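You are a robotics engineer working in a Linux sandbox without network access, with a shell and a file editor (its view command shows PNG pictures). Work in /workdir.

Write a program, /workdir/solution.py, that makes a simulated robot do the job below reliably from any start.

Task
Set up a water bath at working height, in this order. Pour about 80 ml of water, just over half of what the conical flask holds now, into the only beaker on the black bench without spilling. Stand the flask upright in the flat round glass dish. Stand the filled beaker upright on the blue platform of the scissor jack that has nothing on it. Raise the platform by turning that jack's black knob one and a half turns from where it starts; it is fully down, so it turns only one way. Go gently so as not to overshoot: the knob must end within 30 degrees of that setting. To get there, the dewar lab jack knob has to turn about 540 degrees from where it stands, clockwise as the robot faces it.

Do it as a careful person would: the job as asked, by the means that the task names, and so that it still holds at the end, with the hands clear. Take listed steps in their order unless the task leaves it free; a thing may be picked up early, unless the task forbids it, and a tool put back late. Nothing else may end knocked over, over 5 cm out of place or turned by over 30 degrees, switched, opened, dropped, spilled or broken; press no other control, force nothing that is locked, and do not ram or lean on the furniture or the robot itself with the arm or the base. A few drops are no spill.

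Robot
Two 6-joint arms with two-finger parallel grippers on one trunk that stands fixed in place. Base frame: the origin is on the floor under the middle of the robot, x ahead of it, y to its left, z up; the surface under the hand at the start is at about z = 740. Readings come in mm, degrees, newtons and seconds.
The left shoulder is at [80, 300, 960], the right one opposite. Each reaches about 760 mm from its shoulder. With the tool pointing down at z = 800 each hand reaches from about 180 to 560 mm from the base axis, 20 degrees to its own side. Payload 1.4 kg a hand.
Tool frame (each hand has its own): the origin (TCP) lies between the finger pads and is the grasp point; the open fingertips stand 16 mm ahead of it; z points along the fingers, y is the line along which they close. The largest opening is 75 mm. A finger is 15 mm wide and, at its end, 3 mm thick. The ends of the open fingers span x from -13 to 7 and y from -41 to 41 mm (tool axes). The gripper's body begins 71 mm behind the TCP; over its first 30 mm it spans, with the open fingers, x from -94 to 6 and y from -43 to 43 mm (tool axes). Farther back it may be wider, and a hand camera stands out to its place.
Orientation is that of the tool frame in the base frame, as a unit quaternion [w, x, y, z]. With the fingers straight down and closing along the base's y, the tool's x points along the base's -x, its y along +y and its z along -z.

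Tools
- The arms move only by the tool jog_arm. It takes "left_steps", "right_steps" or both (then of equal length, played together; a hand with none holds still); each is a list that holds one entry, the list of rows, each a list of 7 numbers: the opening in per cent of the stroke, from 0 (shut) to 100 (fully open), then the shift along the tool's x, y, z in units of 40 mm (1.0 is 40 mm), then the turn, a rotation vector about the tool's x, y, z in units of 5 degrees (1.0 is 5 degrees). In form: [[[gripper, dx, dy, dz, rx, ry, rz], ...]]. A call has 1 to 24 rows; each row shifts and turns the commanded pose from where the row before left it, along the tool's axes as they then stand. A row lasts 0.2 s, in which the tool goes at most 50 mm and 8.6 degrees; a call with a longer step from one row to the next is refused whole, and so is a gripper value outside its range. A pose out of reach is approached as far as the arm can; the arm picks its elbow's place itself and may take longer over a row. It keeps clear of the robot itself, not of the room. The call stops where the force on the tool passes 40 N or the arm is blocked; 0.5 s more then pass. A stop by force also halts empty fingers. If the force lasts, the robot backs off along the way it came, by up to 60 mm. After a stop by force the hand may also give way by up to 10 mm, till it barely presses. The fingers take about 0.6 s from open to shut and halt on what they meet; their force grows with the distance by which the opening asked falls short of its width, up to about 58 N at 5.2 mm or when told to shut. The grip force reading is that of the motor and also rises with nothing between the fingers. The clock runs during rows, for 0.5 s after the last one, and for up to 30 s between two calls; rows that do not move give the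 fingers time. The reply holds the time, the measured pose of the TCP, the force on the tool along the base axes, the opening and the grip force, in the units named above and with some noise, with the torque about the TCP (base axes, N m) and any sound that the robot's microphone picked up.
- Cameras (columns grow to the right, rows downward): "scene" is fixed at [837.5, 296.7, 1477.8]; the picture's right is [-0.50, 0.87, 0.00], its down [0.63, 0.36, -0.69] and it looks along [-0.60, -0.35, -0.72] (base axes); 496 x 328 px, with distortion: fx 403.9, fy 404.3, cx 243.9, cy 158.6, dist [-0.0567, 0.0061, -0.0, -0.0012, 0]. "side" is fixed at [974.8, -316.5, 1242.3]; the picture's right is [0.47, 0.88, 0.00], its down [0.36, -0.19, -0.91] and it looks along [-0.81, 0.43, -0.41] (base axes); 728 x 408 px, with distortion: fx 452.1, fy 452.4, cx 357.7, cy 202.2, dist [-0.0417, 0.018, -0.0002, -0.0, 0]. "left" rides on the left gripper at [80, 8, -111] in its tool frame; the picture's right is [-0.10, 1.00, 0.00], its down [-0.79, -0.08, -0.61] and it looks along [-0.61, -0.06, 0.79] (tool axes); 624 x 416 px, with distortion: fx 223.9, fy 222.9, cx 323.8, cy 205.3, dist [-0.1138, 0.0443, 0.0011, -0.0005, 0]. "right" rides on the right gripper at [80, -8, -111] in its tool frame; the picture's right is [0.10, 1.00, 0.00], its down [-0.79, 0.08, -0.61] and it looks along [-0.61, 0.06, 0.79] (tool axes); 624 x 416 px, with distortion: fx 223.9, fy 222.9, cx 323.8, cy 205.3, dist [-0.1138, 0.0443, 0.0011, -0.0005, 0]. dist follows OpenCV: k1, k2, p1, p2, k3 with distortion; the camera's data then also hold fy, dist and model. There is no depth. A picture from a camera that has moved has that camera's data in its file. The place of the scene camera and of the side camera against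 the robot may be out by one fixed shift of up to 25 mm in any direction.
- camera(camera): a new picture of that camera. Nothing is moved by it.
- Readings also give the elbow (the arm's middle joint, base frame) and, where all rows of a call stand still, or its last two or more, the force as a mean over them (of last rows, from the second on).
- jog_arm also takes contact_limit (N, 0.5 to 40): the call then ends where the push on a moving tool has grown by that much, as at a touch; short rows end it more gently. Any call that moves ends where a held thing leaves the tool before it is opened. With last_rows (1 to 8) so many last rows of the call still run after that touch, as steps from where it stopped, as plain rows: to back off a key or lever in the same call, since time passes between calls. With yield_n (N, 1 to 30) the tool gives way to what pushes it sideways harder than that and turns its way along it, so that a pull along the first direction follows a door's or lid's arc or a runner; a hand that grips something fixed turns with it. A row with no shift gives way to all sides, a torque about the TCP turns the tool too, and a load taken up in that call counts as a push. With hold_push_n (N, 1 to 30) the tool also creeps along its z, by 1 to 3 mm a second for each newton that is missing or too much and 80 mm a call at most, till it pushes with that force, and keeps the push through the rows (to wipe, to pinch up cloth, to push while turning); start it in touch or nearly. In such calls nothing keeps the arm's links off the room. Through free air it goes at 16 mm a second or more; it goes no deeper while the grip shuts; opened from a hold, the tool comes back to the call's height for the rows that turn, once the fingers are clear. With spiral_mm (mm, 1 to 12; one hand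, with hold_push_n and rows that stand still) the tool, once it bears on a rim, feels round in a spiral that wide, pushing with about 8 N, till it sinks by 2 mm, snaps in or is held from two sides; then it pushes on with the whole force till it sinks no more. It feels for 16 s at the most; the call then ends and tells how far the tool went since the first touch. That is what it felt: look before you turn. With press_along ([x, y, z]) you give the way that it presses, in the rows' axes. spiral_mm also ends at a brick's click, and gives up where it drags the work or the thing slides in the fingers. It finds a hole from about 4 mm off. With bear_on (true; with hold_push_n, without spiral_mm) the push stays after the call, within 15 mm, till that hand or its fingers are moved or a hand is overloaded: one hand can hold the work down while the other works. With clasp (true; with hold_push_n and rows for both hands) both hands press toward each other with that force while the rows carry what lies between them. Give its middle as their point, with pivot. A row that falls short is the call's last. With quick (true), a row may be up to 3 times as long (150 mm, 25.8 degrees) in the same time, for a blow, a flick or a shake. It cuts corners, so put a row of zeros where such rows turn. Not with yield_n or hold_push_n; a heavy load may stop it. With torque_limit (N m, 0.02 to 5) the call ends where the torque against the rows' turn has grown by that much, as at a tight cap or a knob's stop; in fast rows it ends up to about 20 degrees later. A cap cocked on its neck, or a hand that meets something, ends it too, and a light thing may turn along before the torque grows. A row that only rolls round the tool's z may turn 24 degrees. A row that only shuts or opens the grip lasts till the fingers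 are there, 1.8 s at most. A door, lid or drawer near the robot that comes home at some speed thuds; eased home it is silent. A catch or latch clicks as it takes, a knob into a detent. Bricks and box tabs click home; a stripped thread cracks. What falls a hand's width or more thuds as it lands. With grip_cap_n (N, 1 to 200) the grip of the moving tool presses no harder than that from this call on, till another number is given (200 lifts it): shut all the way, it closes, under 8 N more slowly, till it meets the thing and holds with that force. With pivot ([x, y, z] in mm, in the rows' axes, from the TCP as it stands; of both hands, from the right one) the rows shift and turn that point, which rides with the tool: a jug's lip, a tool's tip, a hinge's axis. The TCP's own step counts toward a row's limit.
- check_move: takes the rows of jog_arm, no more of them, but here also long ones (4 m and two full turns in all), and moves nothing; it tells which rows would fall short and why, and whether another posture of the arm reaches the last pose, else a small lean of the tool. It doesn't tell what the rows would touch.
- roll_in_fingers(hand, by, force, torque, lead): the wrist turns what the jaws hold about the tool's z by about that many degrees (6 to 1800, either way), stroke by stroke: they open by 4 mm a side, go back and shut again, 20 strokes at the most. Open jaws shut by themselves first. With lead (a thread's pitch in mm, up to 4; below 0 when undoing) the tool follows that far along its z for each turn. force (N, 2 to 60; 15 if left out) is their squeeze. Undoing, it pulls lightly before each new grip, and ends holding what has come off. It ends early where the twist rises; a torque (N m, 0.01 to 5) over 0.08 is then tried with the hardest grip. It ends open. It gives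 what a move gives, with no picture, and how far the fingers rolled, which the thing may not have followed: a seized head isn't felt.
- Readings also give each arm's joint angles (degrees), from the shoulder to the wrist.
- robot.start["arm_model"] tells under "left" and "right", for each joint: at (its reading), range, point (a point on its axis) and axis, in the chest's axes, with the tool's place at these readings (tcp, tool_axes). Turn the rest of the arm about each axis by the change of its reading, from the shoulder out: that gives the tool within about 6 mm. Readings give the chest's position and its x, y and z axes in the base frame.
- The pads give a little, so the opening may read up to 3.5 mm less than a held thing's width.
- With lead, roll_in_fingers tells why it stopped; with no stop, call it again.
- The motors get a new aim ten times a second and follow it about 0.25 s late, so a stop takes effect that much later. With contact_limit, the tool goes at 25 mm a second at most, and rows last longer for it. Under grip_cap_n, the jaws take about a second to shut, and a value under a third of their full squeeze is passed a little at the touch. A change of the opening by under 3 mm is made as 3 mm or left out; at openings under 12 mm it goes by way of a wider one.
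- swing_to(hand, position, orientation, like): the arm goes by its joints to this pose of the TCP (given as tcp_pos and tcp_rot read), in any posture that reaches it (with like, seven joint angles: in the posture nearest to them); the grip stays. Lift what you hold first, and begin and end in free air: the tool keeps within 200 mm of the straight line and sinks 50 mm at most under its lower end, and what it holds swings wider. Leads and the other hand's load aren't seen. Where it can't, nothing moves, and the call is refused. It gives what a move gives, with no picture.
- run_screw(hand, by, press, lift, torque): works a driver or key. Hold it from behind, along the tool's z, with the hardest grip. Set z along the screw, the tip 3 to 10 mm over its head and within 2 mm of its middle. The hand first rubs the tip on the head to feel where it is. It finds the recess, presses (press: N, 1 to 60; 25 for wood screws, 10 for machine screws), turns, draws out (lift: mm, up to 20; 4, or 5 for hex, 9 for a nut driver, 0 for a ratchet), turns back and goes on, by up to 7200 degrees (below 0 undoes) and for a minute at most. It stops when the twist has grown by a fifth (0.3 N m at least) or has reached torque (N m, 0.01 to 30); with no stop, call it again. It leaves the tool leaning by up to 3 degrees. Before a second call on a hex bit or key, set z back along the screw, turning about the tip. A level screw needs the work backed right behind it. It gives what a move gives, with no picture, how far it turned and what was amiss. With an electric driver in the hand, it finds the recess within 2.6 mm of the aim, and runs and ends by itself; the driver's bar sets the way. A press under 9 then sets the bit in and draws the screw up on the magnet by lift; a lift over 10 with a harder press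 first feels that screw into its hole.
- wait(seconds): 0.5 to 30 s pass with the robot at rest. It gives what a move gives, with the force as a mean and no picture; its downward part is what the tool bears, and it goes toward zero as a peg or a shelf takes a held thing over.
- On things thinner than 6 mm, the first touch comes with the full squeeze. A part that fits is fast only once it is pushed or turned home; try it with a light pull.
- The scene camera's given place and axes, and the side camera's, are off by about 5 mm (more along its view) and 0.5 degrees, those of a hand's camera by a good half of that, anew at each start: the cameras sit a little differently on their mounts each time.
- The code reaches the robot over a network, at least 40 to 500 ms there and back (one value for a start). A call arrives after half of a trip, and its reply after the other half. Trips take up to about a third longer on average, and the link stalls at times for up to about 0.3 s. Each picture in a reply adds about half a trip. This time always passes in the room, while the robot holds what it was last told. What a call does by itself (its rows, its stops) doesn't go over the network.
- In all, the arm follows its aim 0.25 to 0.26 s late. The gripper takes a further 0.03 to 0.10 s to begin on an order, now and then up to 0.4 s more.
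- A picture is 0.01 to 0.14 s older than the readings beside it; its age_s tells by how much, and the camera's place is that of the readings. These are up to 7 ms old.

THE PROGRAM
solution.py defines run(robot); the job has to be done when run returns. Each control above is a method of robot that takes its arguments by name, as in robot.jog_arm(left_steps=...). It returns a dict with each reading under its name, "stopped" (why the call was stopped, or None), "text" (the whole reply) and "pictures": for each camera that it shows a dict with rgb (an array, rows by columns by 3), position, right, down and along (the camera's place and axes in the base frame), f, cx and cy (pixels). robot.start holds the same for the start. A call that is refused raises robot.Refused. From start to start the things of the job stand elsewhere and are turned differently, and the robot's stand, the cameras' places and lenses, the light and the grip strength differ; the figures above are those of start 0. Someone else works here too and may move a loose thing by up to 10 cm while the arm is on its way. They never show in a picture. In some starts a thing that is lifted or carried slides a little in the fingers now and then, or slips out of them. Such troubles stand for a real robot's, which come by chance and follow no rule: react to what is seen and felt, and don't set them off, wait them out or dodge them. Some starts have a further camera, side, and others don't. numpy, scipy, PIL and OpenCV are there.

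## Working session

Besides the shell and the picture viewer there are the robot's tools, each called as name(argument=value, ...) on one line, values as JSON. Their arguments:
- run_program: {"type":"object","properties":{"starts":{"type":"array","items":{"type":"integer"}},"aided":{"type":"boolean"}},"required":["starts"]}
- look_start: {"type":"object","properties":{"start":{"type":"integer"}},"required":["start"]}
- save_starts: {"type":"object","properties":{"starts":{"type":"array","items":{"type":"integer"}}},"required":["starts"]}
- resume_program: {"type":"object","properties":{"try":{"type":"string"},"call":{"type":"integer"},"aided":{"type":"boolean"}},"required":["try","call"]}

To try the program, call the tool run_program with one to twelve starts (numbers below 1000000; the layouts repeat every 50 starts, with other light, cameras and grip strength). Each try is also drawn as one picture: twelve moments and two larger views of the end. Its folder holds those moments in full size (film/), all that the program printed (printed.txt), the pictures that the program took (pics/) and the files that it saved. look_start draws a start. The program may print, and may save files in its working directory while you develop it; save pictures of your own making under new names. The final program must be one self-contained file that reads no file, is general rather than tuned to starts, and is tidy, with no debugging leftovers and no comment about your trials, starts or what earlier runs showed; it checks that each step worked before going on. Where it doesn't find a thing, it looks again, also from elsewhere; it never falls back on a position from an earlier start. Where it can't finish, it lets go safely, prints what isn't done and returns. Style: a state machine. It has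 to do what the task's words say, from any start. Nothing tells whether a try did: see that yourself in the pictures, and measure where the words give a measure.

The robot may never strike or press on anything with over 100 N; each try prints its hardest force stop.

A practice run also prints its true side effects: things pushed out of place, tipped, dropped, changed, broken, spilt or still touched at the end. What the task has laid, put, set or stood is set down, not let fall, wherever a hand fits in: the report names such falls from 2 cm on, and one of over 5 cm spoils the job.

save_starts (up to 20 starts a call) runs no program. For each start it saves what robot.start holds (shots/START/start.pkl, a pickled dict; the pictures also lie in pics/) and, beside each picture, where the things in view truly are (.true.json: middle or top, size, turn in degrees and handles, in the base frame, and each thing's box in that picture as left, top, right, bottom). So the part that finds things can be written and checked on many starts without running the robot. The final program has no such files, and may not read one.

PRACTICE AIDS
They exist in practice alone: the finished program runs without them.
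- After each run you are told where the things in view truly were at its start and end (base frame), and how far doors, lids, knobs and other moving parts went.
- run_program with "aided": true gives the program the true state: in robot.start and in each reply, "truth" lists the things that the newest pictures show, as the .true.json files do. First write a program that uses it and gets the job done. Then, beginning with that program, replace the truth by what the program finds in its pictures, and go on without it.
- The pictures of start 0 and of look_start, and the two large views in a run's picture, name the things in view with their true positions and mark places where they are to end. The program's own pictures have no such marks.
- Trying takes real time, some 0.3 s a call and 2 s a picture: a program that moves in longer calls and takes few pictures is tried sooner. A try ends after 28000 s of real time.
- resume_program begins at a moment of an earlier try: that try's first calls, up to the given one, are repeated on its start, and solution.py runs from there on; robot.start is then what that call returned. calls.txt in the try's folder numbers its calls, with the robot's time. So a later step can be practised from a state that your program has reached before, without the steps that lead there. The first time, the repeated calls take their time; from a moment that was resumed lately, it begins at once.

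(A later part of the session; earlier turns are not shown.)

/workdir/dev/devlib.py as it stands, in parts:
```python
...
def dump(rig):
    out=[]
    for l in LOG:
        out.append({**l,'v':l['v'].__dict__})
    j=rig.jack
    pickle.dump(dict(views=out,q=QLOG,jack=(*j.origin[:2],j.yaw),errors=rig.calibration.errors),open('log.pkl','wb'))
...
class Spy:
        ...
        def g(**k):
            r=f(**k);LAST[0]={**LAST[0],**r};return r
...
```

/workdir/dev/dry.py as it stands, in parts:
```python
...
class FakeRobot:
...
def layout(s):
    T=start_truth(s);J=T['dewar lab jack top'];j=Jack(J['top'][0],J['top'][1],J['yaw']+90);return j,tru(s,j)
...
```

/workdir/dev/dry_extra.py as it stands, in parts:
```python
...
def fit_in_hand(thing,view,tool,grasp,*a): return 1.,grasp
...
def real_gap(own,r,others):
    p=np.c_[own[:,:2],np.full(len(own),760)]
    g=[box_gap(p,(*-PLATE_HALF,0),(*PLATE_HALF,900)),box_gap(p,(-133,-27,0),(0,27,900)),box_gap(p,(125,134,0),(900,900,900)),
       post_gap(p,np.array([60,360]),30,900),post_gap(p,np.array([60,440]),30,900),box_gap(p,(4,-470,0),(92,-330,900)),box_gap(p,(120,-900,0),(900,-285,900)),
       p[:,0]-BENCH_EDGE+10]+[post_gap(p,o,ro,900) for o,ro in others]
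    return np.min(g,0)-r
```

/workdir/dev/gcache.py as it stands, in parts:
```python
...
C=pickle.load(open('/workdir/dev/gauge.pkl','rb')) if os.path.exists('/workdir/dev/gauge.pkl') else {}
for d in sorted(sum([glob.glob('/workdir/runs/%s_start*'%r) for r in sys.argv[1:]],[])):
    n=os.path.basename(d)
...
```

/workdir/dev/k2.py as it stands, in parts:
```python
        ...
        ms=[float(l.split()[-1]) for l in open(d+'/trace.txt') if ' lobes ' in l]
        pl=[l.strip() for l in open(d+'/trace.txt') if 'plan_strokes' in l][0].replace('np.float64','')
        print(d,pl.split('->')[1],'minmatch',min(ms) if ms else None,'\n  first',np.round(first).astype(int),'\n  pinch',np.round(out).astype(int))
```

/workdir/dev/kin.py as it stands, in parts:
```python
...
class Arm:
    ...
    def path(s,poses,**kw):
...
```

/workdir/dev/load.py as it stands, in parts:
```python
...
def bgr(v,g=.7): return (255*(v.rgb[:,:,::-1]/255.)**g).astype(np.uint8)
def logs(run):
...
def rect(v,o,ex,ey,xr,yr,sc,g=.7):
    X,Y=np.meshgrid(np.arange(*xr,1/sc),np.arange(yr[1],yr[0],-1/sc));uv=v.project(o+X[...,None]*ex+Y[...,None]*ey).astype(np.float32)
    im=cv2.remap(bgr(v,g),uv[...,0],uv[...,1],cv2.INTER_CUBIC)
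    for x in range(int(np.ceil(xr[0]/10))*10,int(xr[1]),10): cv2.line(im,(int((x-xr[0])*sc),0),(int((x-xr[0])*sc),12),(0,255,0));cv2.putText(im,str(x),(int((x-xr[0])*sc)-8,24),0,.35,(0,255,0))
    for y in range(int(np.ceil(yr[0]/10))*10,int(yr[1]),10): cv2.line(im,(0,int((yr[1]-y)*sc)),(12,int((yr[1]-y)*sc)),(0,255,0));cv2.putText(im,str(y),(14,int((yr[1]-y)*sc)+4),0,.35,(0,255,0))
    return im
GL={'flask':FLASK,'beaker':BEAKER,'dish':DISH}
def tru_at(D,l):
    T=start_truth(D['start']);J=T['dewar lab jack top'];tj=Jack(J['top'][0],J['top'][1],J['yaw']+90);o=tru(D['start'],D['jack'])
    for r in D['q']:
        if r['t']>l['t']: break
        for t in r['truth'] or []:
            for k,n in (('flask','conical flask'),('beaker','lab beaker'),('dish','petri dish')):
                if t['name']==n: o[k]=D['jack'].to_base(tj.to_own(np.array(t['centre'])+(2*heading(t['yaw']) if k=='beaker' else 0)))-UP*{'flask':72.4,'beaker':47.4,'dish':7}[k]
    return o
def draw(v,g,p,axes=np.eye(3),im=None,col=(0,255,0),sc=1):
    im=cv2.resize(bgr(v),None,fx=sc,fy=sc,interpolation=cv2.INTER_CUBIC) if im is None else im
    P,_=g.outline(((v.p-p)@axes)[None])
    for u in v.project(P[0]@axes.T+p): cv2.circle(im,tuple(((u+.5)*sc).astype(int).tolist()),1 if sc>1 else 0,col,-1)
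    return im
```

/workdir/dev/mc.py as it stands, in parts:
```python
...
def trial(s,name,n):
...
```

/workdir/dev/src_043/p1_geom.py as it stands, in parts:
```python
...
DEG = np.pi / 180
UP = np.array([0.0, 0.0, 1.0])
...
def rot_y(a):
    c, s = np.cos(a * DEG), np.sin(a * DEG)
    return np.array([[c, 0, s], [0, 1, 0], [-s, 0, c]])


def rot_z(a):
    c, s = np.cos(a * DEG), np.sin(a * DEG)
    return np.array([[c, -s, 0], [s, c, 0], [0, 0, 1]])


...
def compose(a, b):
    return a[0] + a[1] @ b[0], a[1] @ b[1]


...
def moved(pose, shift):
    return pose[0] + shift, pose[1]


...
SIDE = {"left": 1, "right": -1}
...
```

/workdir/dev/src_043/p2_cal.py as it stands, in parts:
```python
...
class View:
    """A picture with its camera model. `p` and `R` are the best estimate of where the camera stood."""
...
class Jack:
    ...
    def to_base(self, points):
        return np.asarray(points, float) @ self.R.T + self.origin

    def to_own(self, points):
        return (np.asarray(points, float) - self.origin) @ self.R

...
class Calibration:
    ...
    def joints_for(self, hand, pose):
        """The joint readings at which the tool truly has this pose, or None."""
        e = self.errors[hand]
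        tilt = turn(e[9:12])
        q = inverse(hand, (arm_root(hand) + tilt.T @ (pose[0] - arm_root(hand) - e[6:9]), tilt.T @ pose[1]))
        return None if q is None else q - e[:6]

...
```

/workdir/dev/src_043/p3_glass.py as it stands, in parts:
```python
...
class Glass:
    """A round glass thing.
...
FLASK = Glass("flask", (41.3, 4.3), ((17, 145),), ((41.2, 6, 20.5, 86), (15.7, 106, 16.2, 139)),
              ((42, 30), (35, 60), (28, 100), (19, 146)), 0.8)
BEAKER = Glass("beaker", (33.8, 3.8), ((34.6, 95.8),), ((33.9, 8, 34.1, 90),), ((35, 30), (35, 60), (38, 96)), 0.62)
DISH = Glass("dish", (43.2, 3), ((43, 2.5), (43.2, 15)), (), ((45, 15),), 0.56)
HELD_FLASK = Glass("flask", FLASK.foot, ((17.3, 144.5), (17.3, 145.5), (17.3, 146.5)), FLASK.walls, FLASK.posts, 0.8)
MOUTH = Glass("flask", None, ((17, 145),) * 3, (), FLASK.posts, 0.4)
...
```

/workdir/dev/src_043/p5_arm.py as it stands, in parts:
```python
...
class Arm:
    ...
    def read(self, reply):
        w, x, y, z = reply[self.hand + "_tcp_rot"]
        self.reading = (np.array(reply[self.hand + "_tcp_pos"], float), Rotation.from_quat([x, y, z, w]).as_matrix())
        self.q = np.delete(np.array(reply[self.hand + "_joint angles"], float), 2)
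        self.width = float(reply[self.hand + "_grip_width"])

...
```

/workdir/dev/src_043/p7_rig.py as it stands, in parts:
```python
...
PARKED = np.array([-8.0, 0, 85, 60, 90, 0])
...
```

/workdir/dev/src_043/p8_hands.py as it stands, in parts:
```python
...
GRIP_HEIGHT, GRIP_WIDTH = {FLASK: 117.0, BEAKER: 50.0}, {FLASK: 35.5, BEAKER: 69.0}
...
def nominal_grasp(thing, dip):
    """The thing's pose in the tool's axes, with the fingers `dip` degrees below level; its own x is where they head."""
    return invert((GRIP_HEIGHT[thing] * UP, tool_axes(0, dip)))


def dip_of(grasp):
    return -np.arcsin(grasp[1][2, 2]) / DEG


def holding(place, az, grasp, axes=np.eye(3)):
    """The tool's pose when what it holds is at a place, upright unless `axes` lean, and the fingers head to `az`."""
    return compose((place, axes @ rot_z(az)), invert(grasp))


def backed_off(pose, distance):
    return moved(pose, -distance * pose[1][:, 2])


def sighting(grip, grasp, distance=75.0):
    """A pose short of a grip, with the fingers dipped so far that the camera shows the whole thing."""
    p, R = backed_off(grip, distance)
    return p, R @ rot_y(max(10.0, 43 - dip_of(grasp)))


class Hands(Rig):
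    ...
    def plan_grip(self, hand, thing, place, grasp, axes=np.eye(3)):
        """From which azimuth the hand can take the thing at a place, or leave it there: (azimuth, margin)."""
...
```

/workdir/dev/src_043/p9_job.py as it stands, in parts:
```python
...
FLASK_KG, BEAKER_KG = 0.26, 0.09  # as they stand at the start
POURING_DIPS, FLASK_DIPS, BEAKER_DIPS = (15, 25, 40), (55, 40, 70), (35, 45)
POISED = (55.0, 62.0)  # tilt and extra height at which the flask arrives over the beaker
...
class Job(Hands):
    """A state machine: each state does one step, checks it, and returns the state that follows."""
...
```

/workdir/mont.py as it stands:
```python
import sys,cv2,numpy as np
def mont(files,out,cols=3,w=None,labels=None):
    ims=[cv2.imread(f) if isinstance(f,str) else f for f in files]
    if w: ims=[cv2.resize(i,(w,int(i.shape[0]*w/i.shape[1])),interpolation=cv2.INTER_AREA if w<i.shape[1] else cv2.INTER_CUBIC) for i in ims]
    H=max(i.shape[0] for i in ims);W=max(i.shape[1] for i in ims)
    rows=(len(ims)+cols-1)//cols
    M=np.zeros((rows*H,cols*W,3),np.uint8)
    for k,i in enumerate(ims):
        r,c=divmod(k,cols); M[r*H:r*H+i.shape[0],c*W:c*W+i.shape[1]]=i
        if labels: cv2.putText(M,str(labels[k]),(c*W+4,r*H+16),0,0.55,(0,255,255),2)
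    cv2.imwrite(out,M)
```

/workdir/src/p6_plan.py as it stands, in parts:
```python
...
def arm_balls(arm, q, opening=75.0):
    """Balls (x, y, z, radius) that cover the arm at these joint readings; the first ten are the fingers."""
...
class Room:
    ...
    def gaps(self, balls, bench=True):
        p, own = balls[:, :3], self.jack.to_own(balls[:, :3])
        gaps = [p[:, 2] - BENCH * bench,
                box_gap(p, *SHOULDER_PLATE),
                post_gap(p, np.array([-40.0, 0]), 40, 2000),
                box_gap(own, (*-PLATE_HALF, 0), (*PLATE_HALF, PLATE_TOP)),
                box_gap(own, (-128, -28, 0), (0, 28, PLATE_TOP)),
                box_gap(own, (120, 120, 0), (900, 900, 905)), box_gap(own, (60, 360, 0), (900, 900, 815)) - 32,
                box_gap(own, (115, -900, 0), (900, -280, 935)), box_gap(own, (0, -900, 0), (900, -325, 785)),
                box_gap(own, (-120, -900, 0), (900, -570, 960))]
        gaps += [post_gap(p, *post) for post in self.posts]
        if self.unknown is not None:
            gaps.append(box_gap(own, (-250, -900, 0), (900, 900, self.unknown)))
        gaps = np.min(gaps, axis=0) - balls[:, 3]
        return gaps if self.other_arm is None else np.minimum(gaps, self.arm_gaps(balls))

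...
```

```bash
cd /workdir && cat > /tmp/t.py <<'E'
import sys;sys.argv=sys.argv[:1]
exec(open('/workdir/dev/mc.py').read())
for s in (0,3):
  j,P=layout(s);at={GL[k]:p for k,p in P.items()}
  for own in ((83,291),(86,295),(60,292),(86,140),(60,138)):
    job=Job(FakeRobot());job.calibration.jack=j;job.ceiling=None;job.places={**at,BEAKER:j.to_base([*own,740])}
    for h in SIDE: job.arms[h].q=job.arms[h].target=PARKED
    out=[]
    for H,d in ((50,35),(62,25),(70,20),(70,30),(70,40)):
        GRIP_HEIGHT[BEAKER]=H;g=nominal_grasp(BEAKER,d);az,m=job.plan_grip('left',BEAKER,job.places[BEAKER],g)
        if az is None: out.append(None);continue
        room=job.room('left',[BEAKER],PARKED);p=holding(job.places[BEAKER],az,g)
        G=np.array([room.gaps(arm_balls(job.arms['left'],job.calibration.joints_for('left',x))) for x in (p,backed_off(p,75),moved(p,30*UP),sighting(p,g),sighting(p,g,48))])
        out.append('h%d d%d az%.0f m%.0f %s'%(H,d,az,m,tuple(int(i) for i in np.unravel_index(G.argmin(),G.shape))))
    print(s,own,out)
E
python3 /tmp/t.py; python3 - <<'E'
exec(open('/workdir/dev/load.py').read())
D=logs('044_start100');V=[l for l in D['views'] if 'arrange' in l['tag']]
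print([(round(l['t']),l['tag']) for l in V[:8]])
cv2.imwrite('/tmp/g.png',np.hstack([bgr(V[i]['v'])[::-1,::-1] for i in (2,3)]))
E
```

```text
0 (83, 291) ['h50 d35 az39 m-8 (0, 0)', 'h62 d25 az49 m-7 (0, 5)', 'h70 d20 az49 m-7 (0, 5)', 'h70 d30 az49 m-7 (0, 5)', 'h70 d40 az39 m-8 (0, 0)']
0 (86, 295) ['h50 d35 az39 m-12 (0, 0)', 'h62 d25 az49 m-11 (2, 5)', 'h70 d20 az49 m-11 (0, 5)', 'h70 d30 az49 m-10 (0, 5)', 'h70 d40 az39 m-12 (0, 0)']
0 (60, 292) ['h50 d35 az59 m7 (0, 9)', 'h62 d25 az49 m2 (0, 0)', 'h70 d20 az49 m2 (0, 0)', 'h70 d30 az59 m9 (0, 0)', 'h70 d40 az59 m5 (0, 9)']
0 (86, 140) ['h50 d35 az2 m-4 (0, 5)', 'h62 d25 az2 m-1 (0, 5)', 'h70 d20 az-18 m5 (0, 17)', 'h70 d30 az2 m5 (0, 5)', 'h70 d40 az2 m3 (0, 5)']
0 (60, 138) ['h50 d35 az-59 m3 (0, 5)', 'h62 d25 az-69 m8 (0, 3)', 'h70 d20 az-49 m5 (0, 17)', 'h70 d30 az-59 m8 (0, 5)', 'h70 d40 az-59 m5 (0, 4)']
3 (83, 291) ['h50 d35 az39 m-8 (0, 0)', 'h62 d25 az49 m-7 (0, 5)', 'h70 d20 az49 m-7 (0, 5)', 'h70 d30 az49 m-7 (2, 5)', 'h70 d40 az39 m-8 (0, 0)']
3 (86, 295) ['h50 d35 az39 m-12 (0, 0)', 'h62 d25 az49 m-11 (0, 5)', 'h70 d20 az49 m-11 (0, 5)', 'h70 d30 az49 m-11 (0, 5)', 'h70 d40 az39 m-12 (0, 0)']
3 (60, 292) ['h50 d35 az59 m7 (0, 9)', 'h62 d25 az49 m2 (0, 0)', 'h70 d20 az49 m2 (0, 0)', 'h70 d30 az59 m9 (0, 0)', 'h70 d40 az59 m5 (0, 9)']
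3 (86, 140) ['h50 d35 az4 m-3 (0, 5)', 'h62 d25 az4 m-1 (0, 5)', 'h70 d20 az4 m5 (0, 17)', 'h70 d30 az4 m5 (0, 5)', 'h70 d40 az4 m4 (0, 5)']
3 (60, 138) ['h50 d35 az-67 m4 (0, 4)', 'h62 d25 az-67 m8 (0, 5)', 'h70 d20 az-27 m5 (0, 17)', 'h70 d30 az-57 m8 (0, 5)', 'h70 d40 az-57 m6 (0, 4)']
[(76, 'arrange/locate'), (82, 'arrange/take/close_in'), (125, 'arrange/locate'), (167, 'arrange/locate'), (210, 'arrange/locate'), (254, 'arrange/locate'), (298, 'arrange/locate'), (342, 'arrange/locate')]
```

View /tmp/g.png

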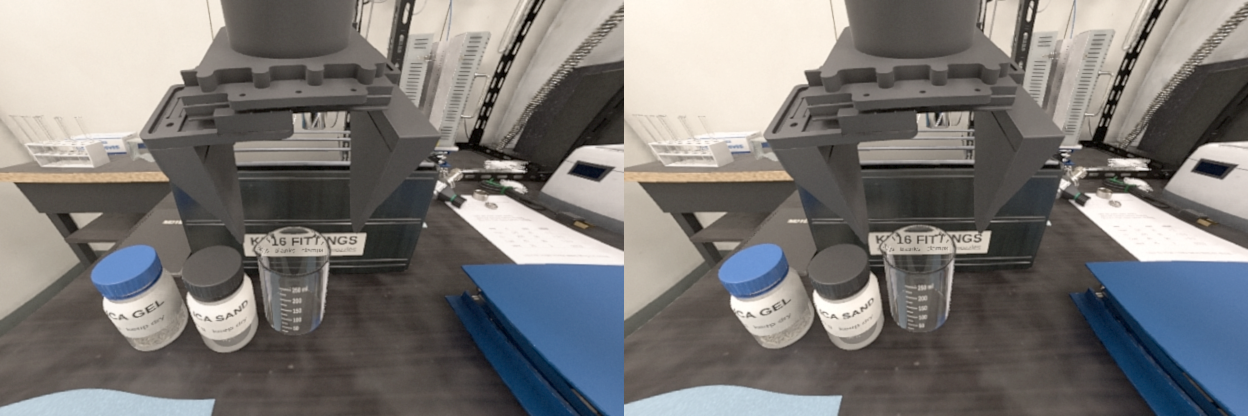

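```bash
cd /workdir && python3 - <<'E'
exec(open('/workdir/dev/load.py').read())
D=logs('044_start100');J=D['jack'];V=[l for l in D['views'] if l['v'].name=='left' and ('survey' in l['tag'] or 'arrange' in l['tag'])]
print([(round(l['t']),J.to_own(l['v'].p).round().tolist()) for l in V[:9]])
a=[rect(V[i]['v'],J.to_base([0,0,740]),J.R[:,0],J.R[:,1],(20,220),(90,450),1.6,.5) for i in (0,2,4)]
b=[rect(V[i]['v'],J.to_base([0,0,895]),J.R[:,0],J.R[:,1],(100,180),(90,450),1.6,.5) for i in (0,2)]
cv2.imwrite('/tmp/g.png',np.hstack(a+b))
E
```

```text
[(43, [-201.0, 343.0, 1023.0]), (48, [-303.0, 308.0, 1034.0]), (51, [-254.0, 183.0, 1013.0]), (76, [-152.0, 263.0, 975.0]), (82, [-188.0, 277.0, 855.0]), (92, [-202.0, 345.0, 1021.0]), (96, [-305.0, 308.0, 1034.0]), (99, [-255.0, 183.0, 1013.0]), (125, [-80.0, 288.0, 975.0])]
```

View /tmp/g.png

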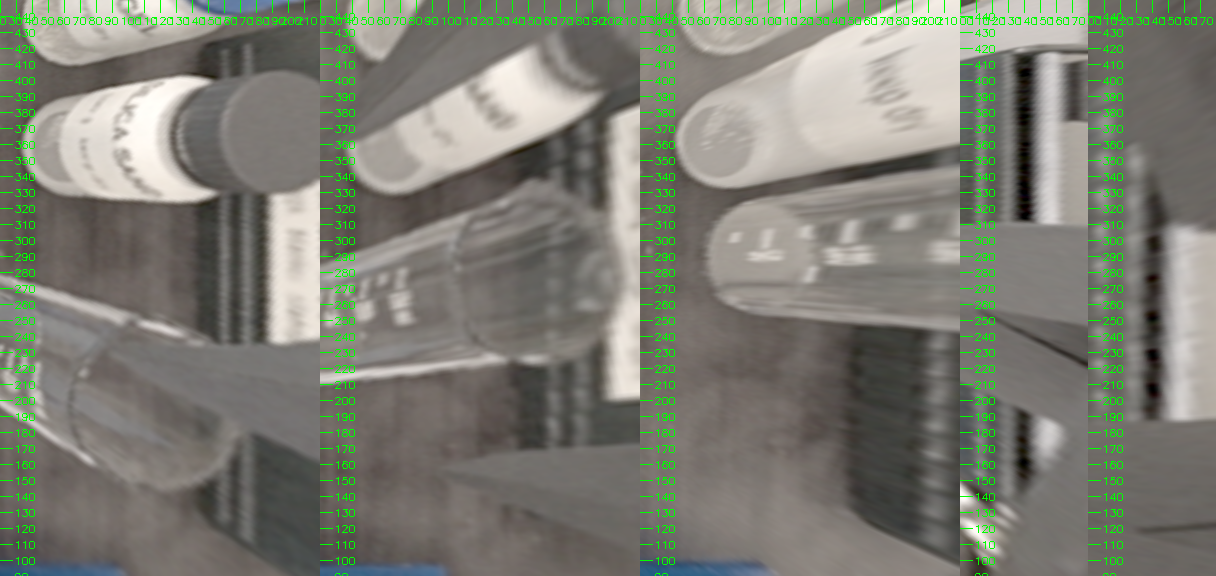

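```bash
cd /workdir && sed -i 's/box_gap(own, (120, 120, 0), (900, 900, 905))/box_gap(own, (134, 122, 0), (900, 900, 905))/' src/p6_plan.py && sed -i 's/(125,134,0)/(138,130,0)/' dev/mc.py dev/dry_extra.py && python3 /tmp/t.py | head -5; cat > /tmp/t2.py <<'E'
import sys;sys.argv=sys.argv[:1]
exec(open('/workdir/dev/mc.py').read())
for s in (0,3,23,32,33,35):
    R=trial(s,'beaker',120);print(s,sum(r[1] for r in R),len(R),[p.astype(int).tolist() for s,ok,p in R if not ok][:8])
E
OMP_NUM_THREADS=1 python3 /tmp/t2.py
```

```text
0 (83, 291) ['h50 d35 az59 m-1 (0, 9)', 'h62 d25 az49 m-4 (0, 0)', 'h70 d20 az49 m-4 (0, 0)', 'h70 d30 az59 m1 (0, 0)', 'h70 d40 az59 m-2 (0, 8)']
0 (86, 295) ['h50 d35 az59 m-5 (0, 9)', 'h62 d25 az49 m-8 (0, 0)', 'h70 d20 az49 m-8 (0, 0)', 'h70 d30 az59 m-3 (0, 0)', 'h70 d40 az59 m-5 (0, 8)']
0 (60, 292) ['h50 d35 az69 m10 (1, 17)', 'h62 d25 az49 m2 (0, 0)', 'h70 d20 az49 m2 (0, 0)', 'h70 d30 az69 m12 (1, 17)', 'h70 d40 az69 m15 (0, 8)']
0 (86, 140) ['h50 d35 az-48 m-0 (0, 5)', 'h62 d25 az-48 m1 (0, 5)', 'h70 d20 az-18 m5 (0, 17)', 'h70 d30 az2 m5 (0, 5)', 'h70 d40 az-38 m3 (0, 5)']
0 (60, 138) ['h50 d35 az-69 m9 (0, 5)', 'h62 d25 az-69 m9 (0, 5)', 'h70 d20 az-49 m5 (0, 17)', 'h70 d30 az-69 m12 (0, 5)', 'h70 d40 az-69 m12 (0, 5)']
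0 114 120 [[96, 279], [98, 285], [93, 283], [96, 280], [98, 289], [89, 294]]
3 119 120 [[91, 138]]
23 119 120 [[94, 144]]
32 120 120 []
33 120 120 []
35 120 120 []
```

```bash
cd /workdir && sed -i 's/box_gap(own, (134, 122, 0), (900, 900, 905))/box_gap(own, (139, 124, 0), (900, 900, 905))/; s/(900, 900, 815)) - 32,/(900, 900, 818)) - 27,/' src/p6_plan.py && sed -i 's/(55, 40, 70), (35, 45)$/(55, 40, 70), (35, 45, 30)/' src/p9_job.py && grep -n "BEAKER_DIPS =" src/p9_job.py; python3 /tmp/t.py | head -2;  OMP_NUM_THREADS=1 python3 /tmp/t2.py; time OMP_NUM_THREADS=1 python3 dev/dry.py 'range(50)' -1 1 | cut -c1-420
```

```text
7:POURING_DIPS, FLASK_DIPS, BEAKER_DIPS = (15, 25, 40), (55, 40, 70), (35, 45, 30)
0 (83, 291) ['h50 d35 az59 m4 (0, 9)', 'h62 d25 az49 m1 (0, 0)', 'h70 d20 az49 m1 (0, 0)', 'h70 d30 az59 m6 (0, 0)', 'h70 d40 az59 m2 (0, 9)']
0 (86, 295) ['h50 d35 az59 m0 (0, 9)', 'h62 d25 az49 m-3 (0, 0)', 'h70 d20 az49 m-3 (0, 0)', 'h70 d30 az59 m2 (0, 0)', 'h70 d40 az59 m-0 (0, 8)']
0 117 120 [[98, 285], [98, 289], [89, 294]]
3 119 120 [[91, 138]]
23 120 120 []
32 120 120 []
33 120 120 []
35 120 120 []
ok 50 of 50 moved ['0', '8', '15', '19', '20', '23', '26', '27', '28', '31', '32', '33', '35', '38', '46'] knob views [28, 28, 28, 28, 28, 28, 28, 28, 28, 28, 28, 28, 28, 28, 28, 28, 28, 28, 28, 28, 28, 28, 28, 28, 28, 28, 28, 28, 28, 28, 28, 28, 28, 28, 28, 28, 28, 28, 28, 28, 28, 28, 28, 28, 28, 28, 28, 28, 28, 37] cpu max 12 t max 906
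real	2m28.859s
user	4m50.127s
sys	0m0.496s
```

```bash
cd /workdir && OMP_NUM_THREADS=1 python3 dev/dry.py 'range(50)' -2 2 | cut -c1-330; awk '$1>225 && $1<345' runs/044_start109/trace.txt | grep -v -i "stroke\|ML" | cut -c1-190 | head -60
```

```text
19 FAIL turn_knob: the knob is out of reach @plan_strokes t=385 cpu=2 looks=56 ml=78 moves=2 {'joint': (0, 'look_at<survey<prepare'), 'body': (9, 'move<close_in<arrange b10 [-224.  220.  856.]'), 'arms': (33, 'tip_to<fill<pour')} [('dish', [-102.0, -147.0]), None]
ok 49 of 50 moved ['0', '3', '8', '13', '15', '19', '20', '23', '26', '27', '28', '31', '32', '33', '35', '46', '49'] knob views [28, 28, 28, 28, 28, 28, 28, 28, 28, 28, 28, 28, 28, 28, 28, 28, 28, 28, 28, 28, 28, 28, 28, 28, 28, 28, 28, 28, 28, 28, 28, 28, 28, 28, 28, 28, 28, 28, 28, 28, 28, 28, 28, 28, 28, 28, 28, 28, 28] cpu 
    230 let_go ['right'] -> None [('conical', [546.0, -221.0, 812.0], 0), ('lab bea', [416.0, 193.0, 787.0], 0), ('petri d', [522.0, -310.0, 747.0], 0)]
  230 stand ['right'] -> None 
230 put_flask_back [] -> next_step 
    233 spot ['dish'] -> [ 547.52 -215.07  740.  ] 
    237 spot ['dish'] -> [ 546.52 -207.82  740.  ] 
    240 spot ['dish'] -> [ 551.77 -209.32  740.  ] 
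  240 locate ['dish', 'right'] -> [ 551.77 -209.32  740.  ] 
      245 spot ['flask'] -> None 
        247 spot ['flask'] -> None 
        251 spot ['flask'] -> None 
        256 spot ['flask'] -> None 
        312 survey !! Trouble('not found: the flask')
      312 locate !! Trouble('not found: the flask')
    312 close_in !! Trouble('not found: the flask')
  312 take !! Trouble('not found: the flask')
312 stand_flask !! Trouble('not found: the flask')
  316 free_hand ['left'] -> None 
  316 free_hand ['right'] -> None 
  342 survey [] -> None {'beaker': [410.6, 202.6, 740.0], 'dish': [521.1, -300.6, 740.0], 'flask': [547.6, -211.1, 740.0]}
342 recover [] -> next_step 
```

```bash
cd /workdir && awk '$1>195 && $1<232' runs/044_start109/trace.txt | grep -v -i "stroke\|ML" | cut -c1-230 | head -20; python3 - <<'E'
exec(open('/workdir/dev/load.py').read())
D=logs('044_start109');V=[l for l in D['views'] if 231<l['t']<246]
ims=[]
for l in V[:2]:
    T=tru_at(D,l);im=draw(l['v'],DISH,T['dish']);ims.append(im)
cv2.imwrite('/tmp/g.png',np.hstack(ims))
E
```

```text
203 FIT flask foot shift [-11.9   0.    3.8] ddip -6.0 m 0.48 true tilt 54
203 FIT flask foot shift [61.5  1.  21.5] ddip 33.0 m 0.64 true tilt 54
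203 FIT flask foot shift [-0.  0.  1.] ddip 0.0 m 0.37 true tilt 54
203 FIT flask foot shift [70.4  0.  29.1] ddip 39.0 m 0.62 true tilt 54
203 pour [] -> put_flask_back 
    219 FIT flask foot shift [ 4.  -1.  -4.5] ddip 2.0 m 0.35 true tilt 36
    219 FIT flask foot shift [-21.7  -1.  -11.4] ddip -10.0 m 0.31 true tilt 36
    219 FIT flask foot shift [-27.9   3.    3.9] ddip -14.5 m 0.48 true tilt 36
      225 touch_down ['right'] -> 743.5757308831226 
    225 lower ['right'] -> True 
    230 let_go ['right'] -> None [('conical', [546.0, -221.0, 812.0], 0), ('lab bea', [416.0, 193.0, 787.0], 0), ('petri d', [522.0, -310.0, 747.0], 0)]
  230 stand ['right'] -> None 
230 put_flask_back [] -> next_step 
```

View /tmp/g.png

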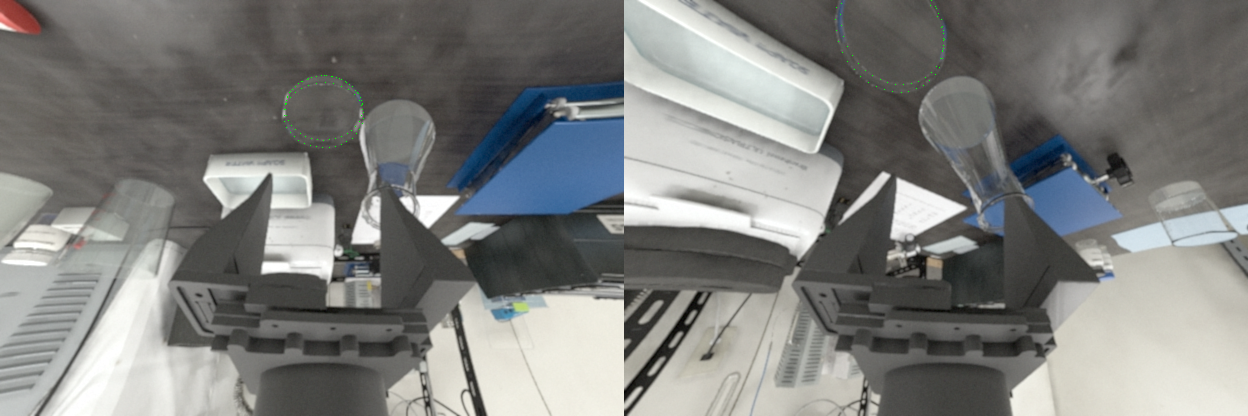

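```bash
cd /workdir; cat dev/sunk.py; python3 - <<'E'
exec(open('/workdir/dev/load.py').read())
D=logs('044_start109');V=[l for l in D['views'] if l['thing'] and l['t']<225]
print([(round(l['t']),l['tag'],list(l)) for l in V][-3:])
ims=[]
for l in V[-3:-1]:
    q=[r for r in D['q'] if r['t']<=l['t'] and r['hand']=='right'][-1];P=compose(q['pose'],q['grasp'])
    im=draw(l['v'],HELD_FLASK,P[0],P[1],sc=2);raw=cv2.resize(bgr(l['v']),None,fx=2,fy=2,interpolation=cv2.INTER_CUBIC)
    ims.append(np.vstack([raw[100:560,330:930],im[100:560,330:930]]))
cv2.imwrite('/tmp/g.png',np.hstack(ims))
E
```

```text
exec(open('/workdir/dev/load.py').read())
for run in sys.argv[1:]:
  for d in sorted(glob.glob('runs/%s_start*'%run)):
    if not os.path.exists(d+'/log.pkl'): continue
    D=pickle.load(open(d+'/log.pkl','rb'));Q=[r for r in D['q'] if 'pour' in r['tag'] and r['grasp'] is not None]
    F=[r for r in Q if 'fill' in r['tag']]
    if not F: continue
    def gap(r):
        t=[t for t in r['truth'] or [] if t['name']=='conical flask']
        R=compose(r['pose'],r['grasp'])[1];return round(np.arccos(R[2,2])/DEG-t[0]['tilt']) if t else None
    r=F[0];R=compose(r['pose'],r['grasp'])[1];down=-R[2];spin=np.arctan2(down[1],down[0])/DEG
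    g=[gap(r) for r in F]
    print(d[5:],r['hand'][0],'gf',r['gf'],'w',r['width'],'dip %.0f h %.1f spin %.0f'%(dip_of(r['grasp']),invert(r['grasp'])[0][2],spin),'gap',g[:1],g[len(g)//3],max(x for x in g if x is not None) if any(x is not None for x in g) else None)
[(112, 'pour/check_grip', ['tag', 'v', 'truth', 't', 'pose', 'width', 'grasp', 'thing', 'jack']), (203, 'pour', ['tag', 'v', 'truth', 't', 'pose', 'width', 'grasp', 'thing', 'jack']), (219, 'put_flask_back/stand/lower', ['tag', 'v', 'truth', 't', 'pose', 'width', 'grasp', 'thing', 'jack'])]
```

View /tmp/g.png

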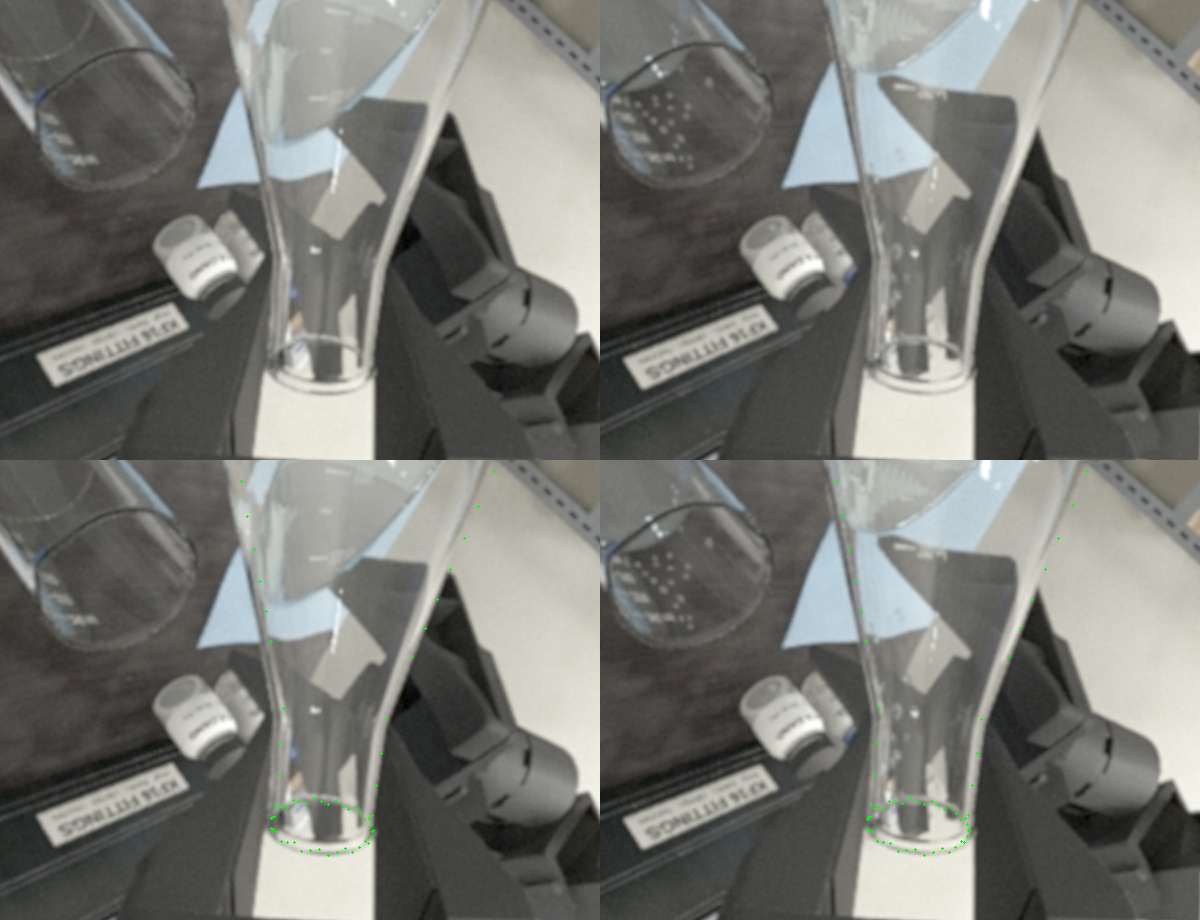

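```bash
cd /workdir && cat > dev/scache.py <<'E'
exec(open('/workdir/dev/load.py').read())
F='/workdir/dev/sunk.pkl';C=pickle.load(open(F,'rb')) if os.path.exists(F) else {}
for d in sorted(sum([glob.glob('/workdir/runs/%s_start*'%r) for r in sys.argv[1:]],[])):
    n=os.path.basename(d)
    if n in C or not os.path.exists(d+'/log.pkl'): continue
    D=pickle.load(open(d+'/log.pkl','rb'));out=[]
    for l in D['views']:
        if l['thing'] in('flask',) and l['tag'].split('/')[0] in('pour','put_flask_back') and l.get('grasp') is not None:
            t=[t['tilt'] for t in l['truth'] or [] if t['name']=='conical flask']
            l=dict(l,true=t[0] if t else np.nan,model=np.arccos(compose(l['pose'],l['grasp'])[1][2,2])/DEG);del l['truth'];out.append(l)
    C[n]=out;del D
pickle.dump(C,open(F,'wb'))
for n,o in C.items():
    x=[(l['tag'].replace('check_grip','cg'),round(l['model']),l['true'],round(dip_of(l['grasp']))) for l in o if abs(l['model']-l['true'])>4]
    if x: print(n,x)
print(len(C),sum(map(len,C.values())))
E
python3 dev/scache.py 032 033 034 035 036 037 038 039 040 041 043 044 | cut -c1-330; cat dev/e10.py
```

```text
035_start118 [('pour/cg', 55, 51, 15)]
035_start119 [('pour/cg', 55, 48, 14), ('put_flask_back/stand/lower', 1, 26, 14)]
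035_start121 [('pour/cg', 55, 50, 15)]
035_start123 [('pour/cg', 55, 51, 15)]
036_start121 [('put_flask_back/stand/lower', 0, 5, 20)]
037_start114 [('put_flask_back/stand/lower', 0, 5, 15)]
038_start111 [('put_flask_back/stand/lower', 1, 6, 38)]
038_start114 [('put_flask_back/stand/lower', 1, 7, 15)]
039_start119 [('put_flask_back/stand/lower', 1, 6, 15)]
039_start124 [('pour', 55, 51, 15), ('put_flask_back/stand/lower', 0, 5, 15)]
039_start126 [('pour', 55, 49, 15), ('put_flask_back/stand/lower', 0, 11, 15)]
039_start128 [('put_flask_back/stand/lower', 1, 5, 15)]
041_start138 [('put_flask_back/stand/lower', 0, 6, 15)]
043_start146 [('put_flask_back/stand/lower', 0, 5, 54)]
044_start104 [('put_flask_back/stand/lower', 1, 8, 15)]
044_start107 [('put_flask_back/stand/lower', 0, 7, 15)]
044_start109 [('put_flask_back/stand/lower', 1, 36, 54)]
044_start149 [('put_flask_back/stand/lower', 1, 5, 15)]
62 579
_read=LevelGauge.millilitres
BROKE=[]
def own(s,v):
    j=JOB[0];j.arms[j.pourer].glance();r=_read(s,v)
    if MODE[0]==1 and r>25 and not BROKE:
        BROKE.append(1);j.poured=r;raise Trouble('injected')
    return r
LevelGauge.millilitres=own
MODE=[0]
def run(robot):
    global POURING_DIPS
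    J=truth(robot.start,'dewar lab jack top');MODE[0]=int(J['top'][0]>560)
    if MODE[0]==0: POURING_DIPS=(38,)
    job=JOB[0]=Job(Spy(robot))
    try:
        del job.open_steps[1:]
        job.run();print('mode',MODE,'gauge',job.poured)
    finally: finish(job)
```

```bash
cd /workdir && cat > dev/st.py <<'E'
exec(open('/workdir/dev/load.py').read())
C=pickle.load(open('/workdir/dev/sunk.pkl','rb'))
def dec(l):
    v=View.__new__(View);v.__dict__.update(l['v']);v.layers={};v.rgb=cv2.imdecode(v.rgb,1);v.free=np.unpackbits(v.free).reshape(v.rgb.shape[:2])>0;return v
def turned(g,R): return R@g[0],R@g[1]
def scores(a):
    n,i=a;l=C[n][i];v=dec(l);g=l['grasp'];pos=False
    if dip_of(g)>30 and n<'040': g=turned(g,rot_y(dip_of(g)-15));pos=True
    if n=='035_start119' and l['true']==26: pos=True
    out=[]
    for shape,blur in((MOUTH,.8),(HELD_FLASK,1.2)):
        for piv in(range(-9,7,3),range(-39,-14,3)):
            out.append([fit_in_hand(shape,v,l['pose'],turned(g,rot_z(r)),piv,np.arange(-6,7),(-1,0,1),blur)[0] for r in(-4,-2,0,2,4)])
    return n,i,pos,np.array(out)
if __name__=='__main__':
    jobs=[(n,i) for n,o in C.items() for i,l in enumerate(o) if (40<l['model']<65 and 'fill' not in l['tag']) or (n=='035_start119' and l['true']==26)]
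    from multiprocessing import Pool
    with Pool(2) as p: R=p.map(scores,jobs,4)
    pickle.dump(R,open('/tmp/sc.pkl','wb'))
E
OMP_NUM_THREADS=1 python3 dev/st.py; cat > /tmp/t.py <<'E'
import pickle,numpy as np
np.set_printoptions(precision=2,suppress=True,linewidth=170)
R=pickle.load(open('/tmp/sc.pkl','rb'));pos=np.array([r[2] for r in R]);S=np.array([r[3] for r in R])
for name,X in(('noroll',S[:,:,2]),('roll',S.max(2))):
    for k,g in(('mouth',X[:,1]-X[:,0]),('held',X[:,3]-X[:,2]),('sum',X[:,1]-X[:,0]+X[:,3]-X[:,2])):
        print(name,k,'neg n',(~pos).sum(),'mean %.2f sd %.2f'%(g[~pos].mean(),g[~pos].std()),'top',np.sort(g[~pos])[-5:],'pos',np.sort(g[pos]))
print(np.bincount(S[~pos,2].argmax(1)))
E
python3 /tmp/t.py
```

```text
noroll mouth neg n 117 mean -0.16 sd 0.08 top [-0.01  0.    0.02  0.03  0.16] pos [0.15 0.2  0.2  0.23 0.23 0.23 0.28]
noroll held neg n 117 mean -0.01 sd 0.06 top [0.1  0.1  0.11 0.13 0.26] pos [0.25 0.27 0.29 0.31 0.32 0.33 0.4 ]
noroll sum neg n 117 mean -0.18 sd 0.12 top [0.06 0.08 0.1  0.14 0.42] pos [0.4  0.5  0.53 0.54 0.55 0.57 0.6 ]
roll mouth neg n 117 mean -0.14 sd 0.08 top [0.01 0.02 0.03 0.03 0.2 ] pos [0.14 0.15 0.24 0.25 0.28 0.28 0.3 ]
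roll held neg n 117 mean 0.01 sd 0.05 top [0.12 0.14 0.14 0.16 0.24] pos [0.25 0.27 0.27 0.34 0.36 0.36 0.44]
roll sum neg n 117 mean -0.12 sd 0.11 top [0.12 0.13 0.15 0.18 0.44] pos [0.4  0.49 0.52 0.57 0.61 0.63 0.72]
[ 1 21 66 29]
```

```bash
cd /workdir && cat >> /tmp/t.py <<'E'
for r in R:
    if r[0]=='044_start109' or r[2]: print(r[:3],r[3].max(1),r[3][:,2])
X=S[~pos].max(2);print('kept mouth pct',np.percentile(X[:,0],[0,5,50,95]),'kept held',np.percentile(X[:,2],[0,5,50,95]),'sunk',np.percentile(X[:,1],[50,95,100]),np.percentile(X[:,3],[50,95,100]))
E
python3 /tmp/t.py | tail -10; cat > /tmp/t3.py <<'E'
__name__='x'
exec(open('/workdir/dev/st.py').read())
ims=[]
for n,i in [('044_start109',1),('044_start109',2),('038_start111',1),('043_start140',1)]:
    l=C[n][i];v=dec(l);g=l['grasp']
    row=[]
    for piv in(range(-9,7,3),range(-39,-14,3)):
        m,f=fit_in_hand(MOUTH,v,l['pose'],g,piv,np.arange(-6,7),(-1,0,1),.8);P=compose(l['pose'],f)
        im=draw(v,MOUTH,P[0],P[1],sc=4)[740:1060,1130:1450].copy();cv2.putText(im,'%.2f d%.0f'%(m,dip_of(f)),(5,15),0,.5,(0,255,0));row.append(im)
    ims.append(np.vstack(row))
cv2.imwrite('/tmp/g.png',np.hstack(ims))
E
python3 /tmp/t3.py
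```

```text
('035_start119', 2, True) [0.22 0.36 0.18 0.43] [0.21 0.36 0.18 0.43]
('037_start110', 1, True) [0.43 0.73 0.4  0.68] [0.43 0.66 0.4  0.67]
('037_start111', 1, True) [0.56 0.71 0.43 0.77] [0.48 0.71 0.42 0.74]
('038_start110', 1, True) [0.34 0.59 0.29 0.64] [0.33 0.53 0.25 0.64]
('038_start110', 24, True) [0.39 0.64 0.32 0.59] [0.35 0.63 0.3  0.59]
('038_start111', 1, True) [0.34 0.61 0.33 0.69] [0.34 0.54 0.32 0.65]
('038_start111', 32, True) [0.26 0.55 0.3  0.74] [0.25 0.48 0.28 0.6 ]
('044_start109', 1, False) [0.59 0.62 0.42 0.52] [0.55 0.58 0.42 0.51]
('044_start109', 2, False) [0.49 0.69 0.39 0.64] [0.48 0.64 0.37 0.62]
kept mouth pct [0.37 0.55 0.71 0.84] kept held [0.34 0.42 0.51 0.58] sunk [0.58 0.74 0.79] [0.52 0.62 0.68]
```

View /tmp/g.png

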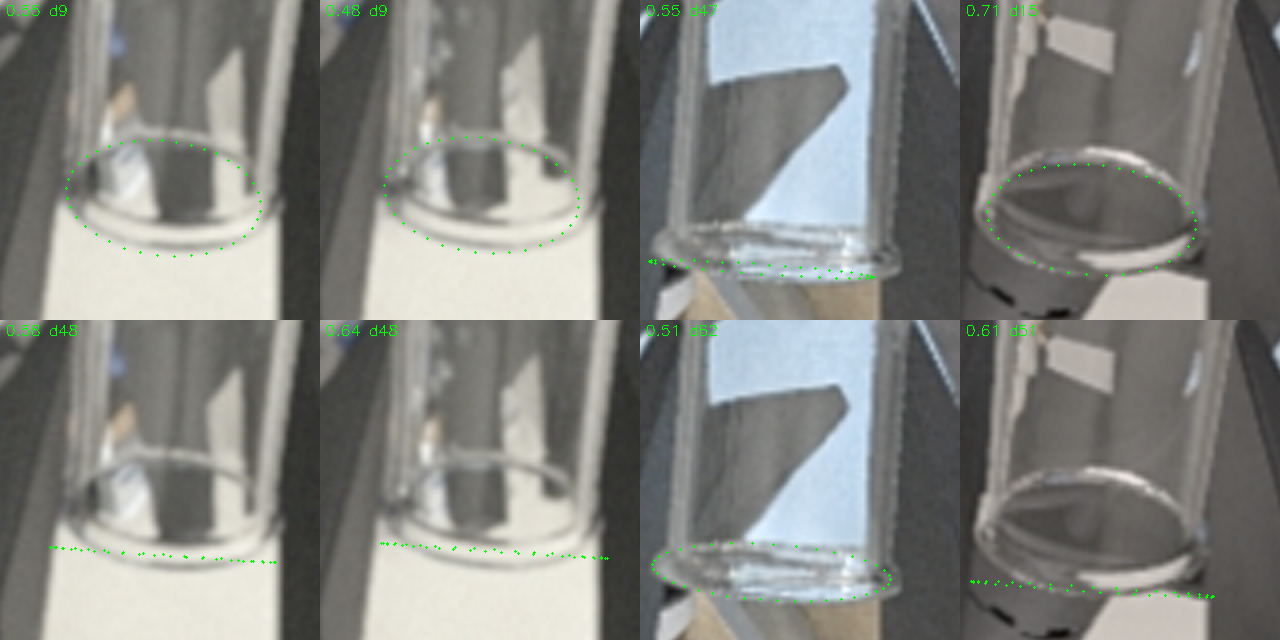

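```bash
cd /workdir && cat > dev/st2.py <<'E'
__name__='x'
exec(open('/workdir/dev/st.py').read())
def arc(lo,hi,r=17,z=145):
    g=Glass('f',None,((r,z),),(),FLASK.posts,.4);g.arcs=np.array([(r,z,a) for a in np.linspace(lo,hi,16)]).T;return g
NEAR,FAR=arc(-60,60),arc(120,240)
def sc2(a):
    n,i=a;l=C[n][i];v=dec(l);g=l['grasp'];pos=False
    if dip_of(g)>30 and n<'040': g=turned(g,rot_y(dip_of(g)-15));pos=True
    if n=='035_start119' and l['true']==26: pos=True
    out=[fit_in_hand(s,v,l['pose'],g,piv,sl,(-1,0,1),b)[0] for s in (NEAR,FAR) for b in (.8,1.2) for piv,sl in ((range(-9,7,3),np.arange(-6,7)),(range(-6,4,3),np.arange(-3,4)),([0],np.arange(-4,5)))]
    return n,i,pos,np.array(out)
import __main__;__main__.sc2=sc2;sc2.__module__='__main__'
R0=pickle.load(open('/tmp/sc.pkl','rb'))
from multiprocessing import Pool
with Pool(2) as p: R=p.map(sc2,[r[:2] for r in R0],4)
pos=np.array([r[2] for r in R]);S=np.array([r[3] for r in R])
for k in range(S.shape[1]): print(k,'neg low',np.sort(S[~pos,k])[:5],'med %.2f'%np.median(S[~pos,k]),'pos',np.sort(S[pos,k]),'109',[round(r[3][k],2) for r in R if r[0]=='044_start109'])
E
OMP_NUM_THREADS=1 python3 dev/st2.py | sed 's/np.float64//g'
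```

```text
0 neg low [0.51 0.51 0.51 0.54 0.56] med 0.86 pos [0.42 0.56 0.73 0.75 0.86 0.9  0.93] 109 [(0.93), (0.9)]
1 neg low [-0.06 -0.05  0.43  0.46  0.47] med 0.83 pos [0.39 0.55 0.69 0.73 0.85 0.87 0.91] 109 [(0.93), (0.89)]
2 neg low [-0.09 -0.08  0.42  0.48  0.49] med 0.80 pos [0.36 0.56 0.63 0.69 0.81 0.82 0.87] 109 [(0.91), (0.86)]
3 neg low [0.47 0.5  0.51 0.51 0.53] med 0.84 pos [0.37 0.55 0.72 0.73 0.86 0.89 0.91] 109 [(0.89), (0.87)]
4 neg low [-0.08 -0.04  0.41  0.43  0.45] med 0.81 pos [0.34 0.51 0.66 0.72 0.85 0.87 0.9 ] 109 [(0.89), (0.87)]
5 neg low [-0.06 -0.05  0.43  0.46  0.47] med 0.79 pos [0.33 0.52 0.63 0.66 0.81 0.82 0.86] 109 [(0.87), (0.83)]
6 neg low [0.32 0.41 0.45 0.5  0.54] med 0.82 pos [0.06 0.18 0.35 0.38 0.48 0.54 0.54] 109 [(0.55), (0.32)]
7 neg low [0.3  0.32 0.41 0.45 0.51] med 0.80 pos [-0.26 -0.19 -0.17 -0.17 -0.14 -0.08  0.25] 109 [(0.55), (0.32)]
8 neg low [-0.15 -0.14  0.1   0.32  0.4 ] med 0.79 pos [-0.28 -0.25 -0.2  -0.18 -0.14 -0.1   0.24] 109 [(0.54), (0.32)]
9 neg low [0.26 0.37 0.39 0.44 0.46] med 0.80 pos [0.06 0.27 0.36 0.38 0.51 0.53 0.54] 109 [(0.46), (0.26)]
10 neg low [0.24 0.27 0.38 0.4  0.45] med 0.78 pos [-0.26 -0.22 -0.19 -0.18 -0.17 -0.07  0.22] 109 [(0.45), (0.24)]
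11 neg low [-0.05  0.04  0.1   0.24  0.38] med 0.76 pos [-0.3  -0.27 -0.27 -0.21 -0.18 -0.13  0.25] 109 [(0.45), (0.24)]
```

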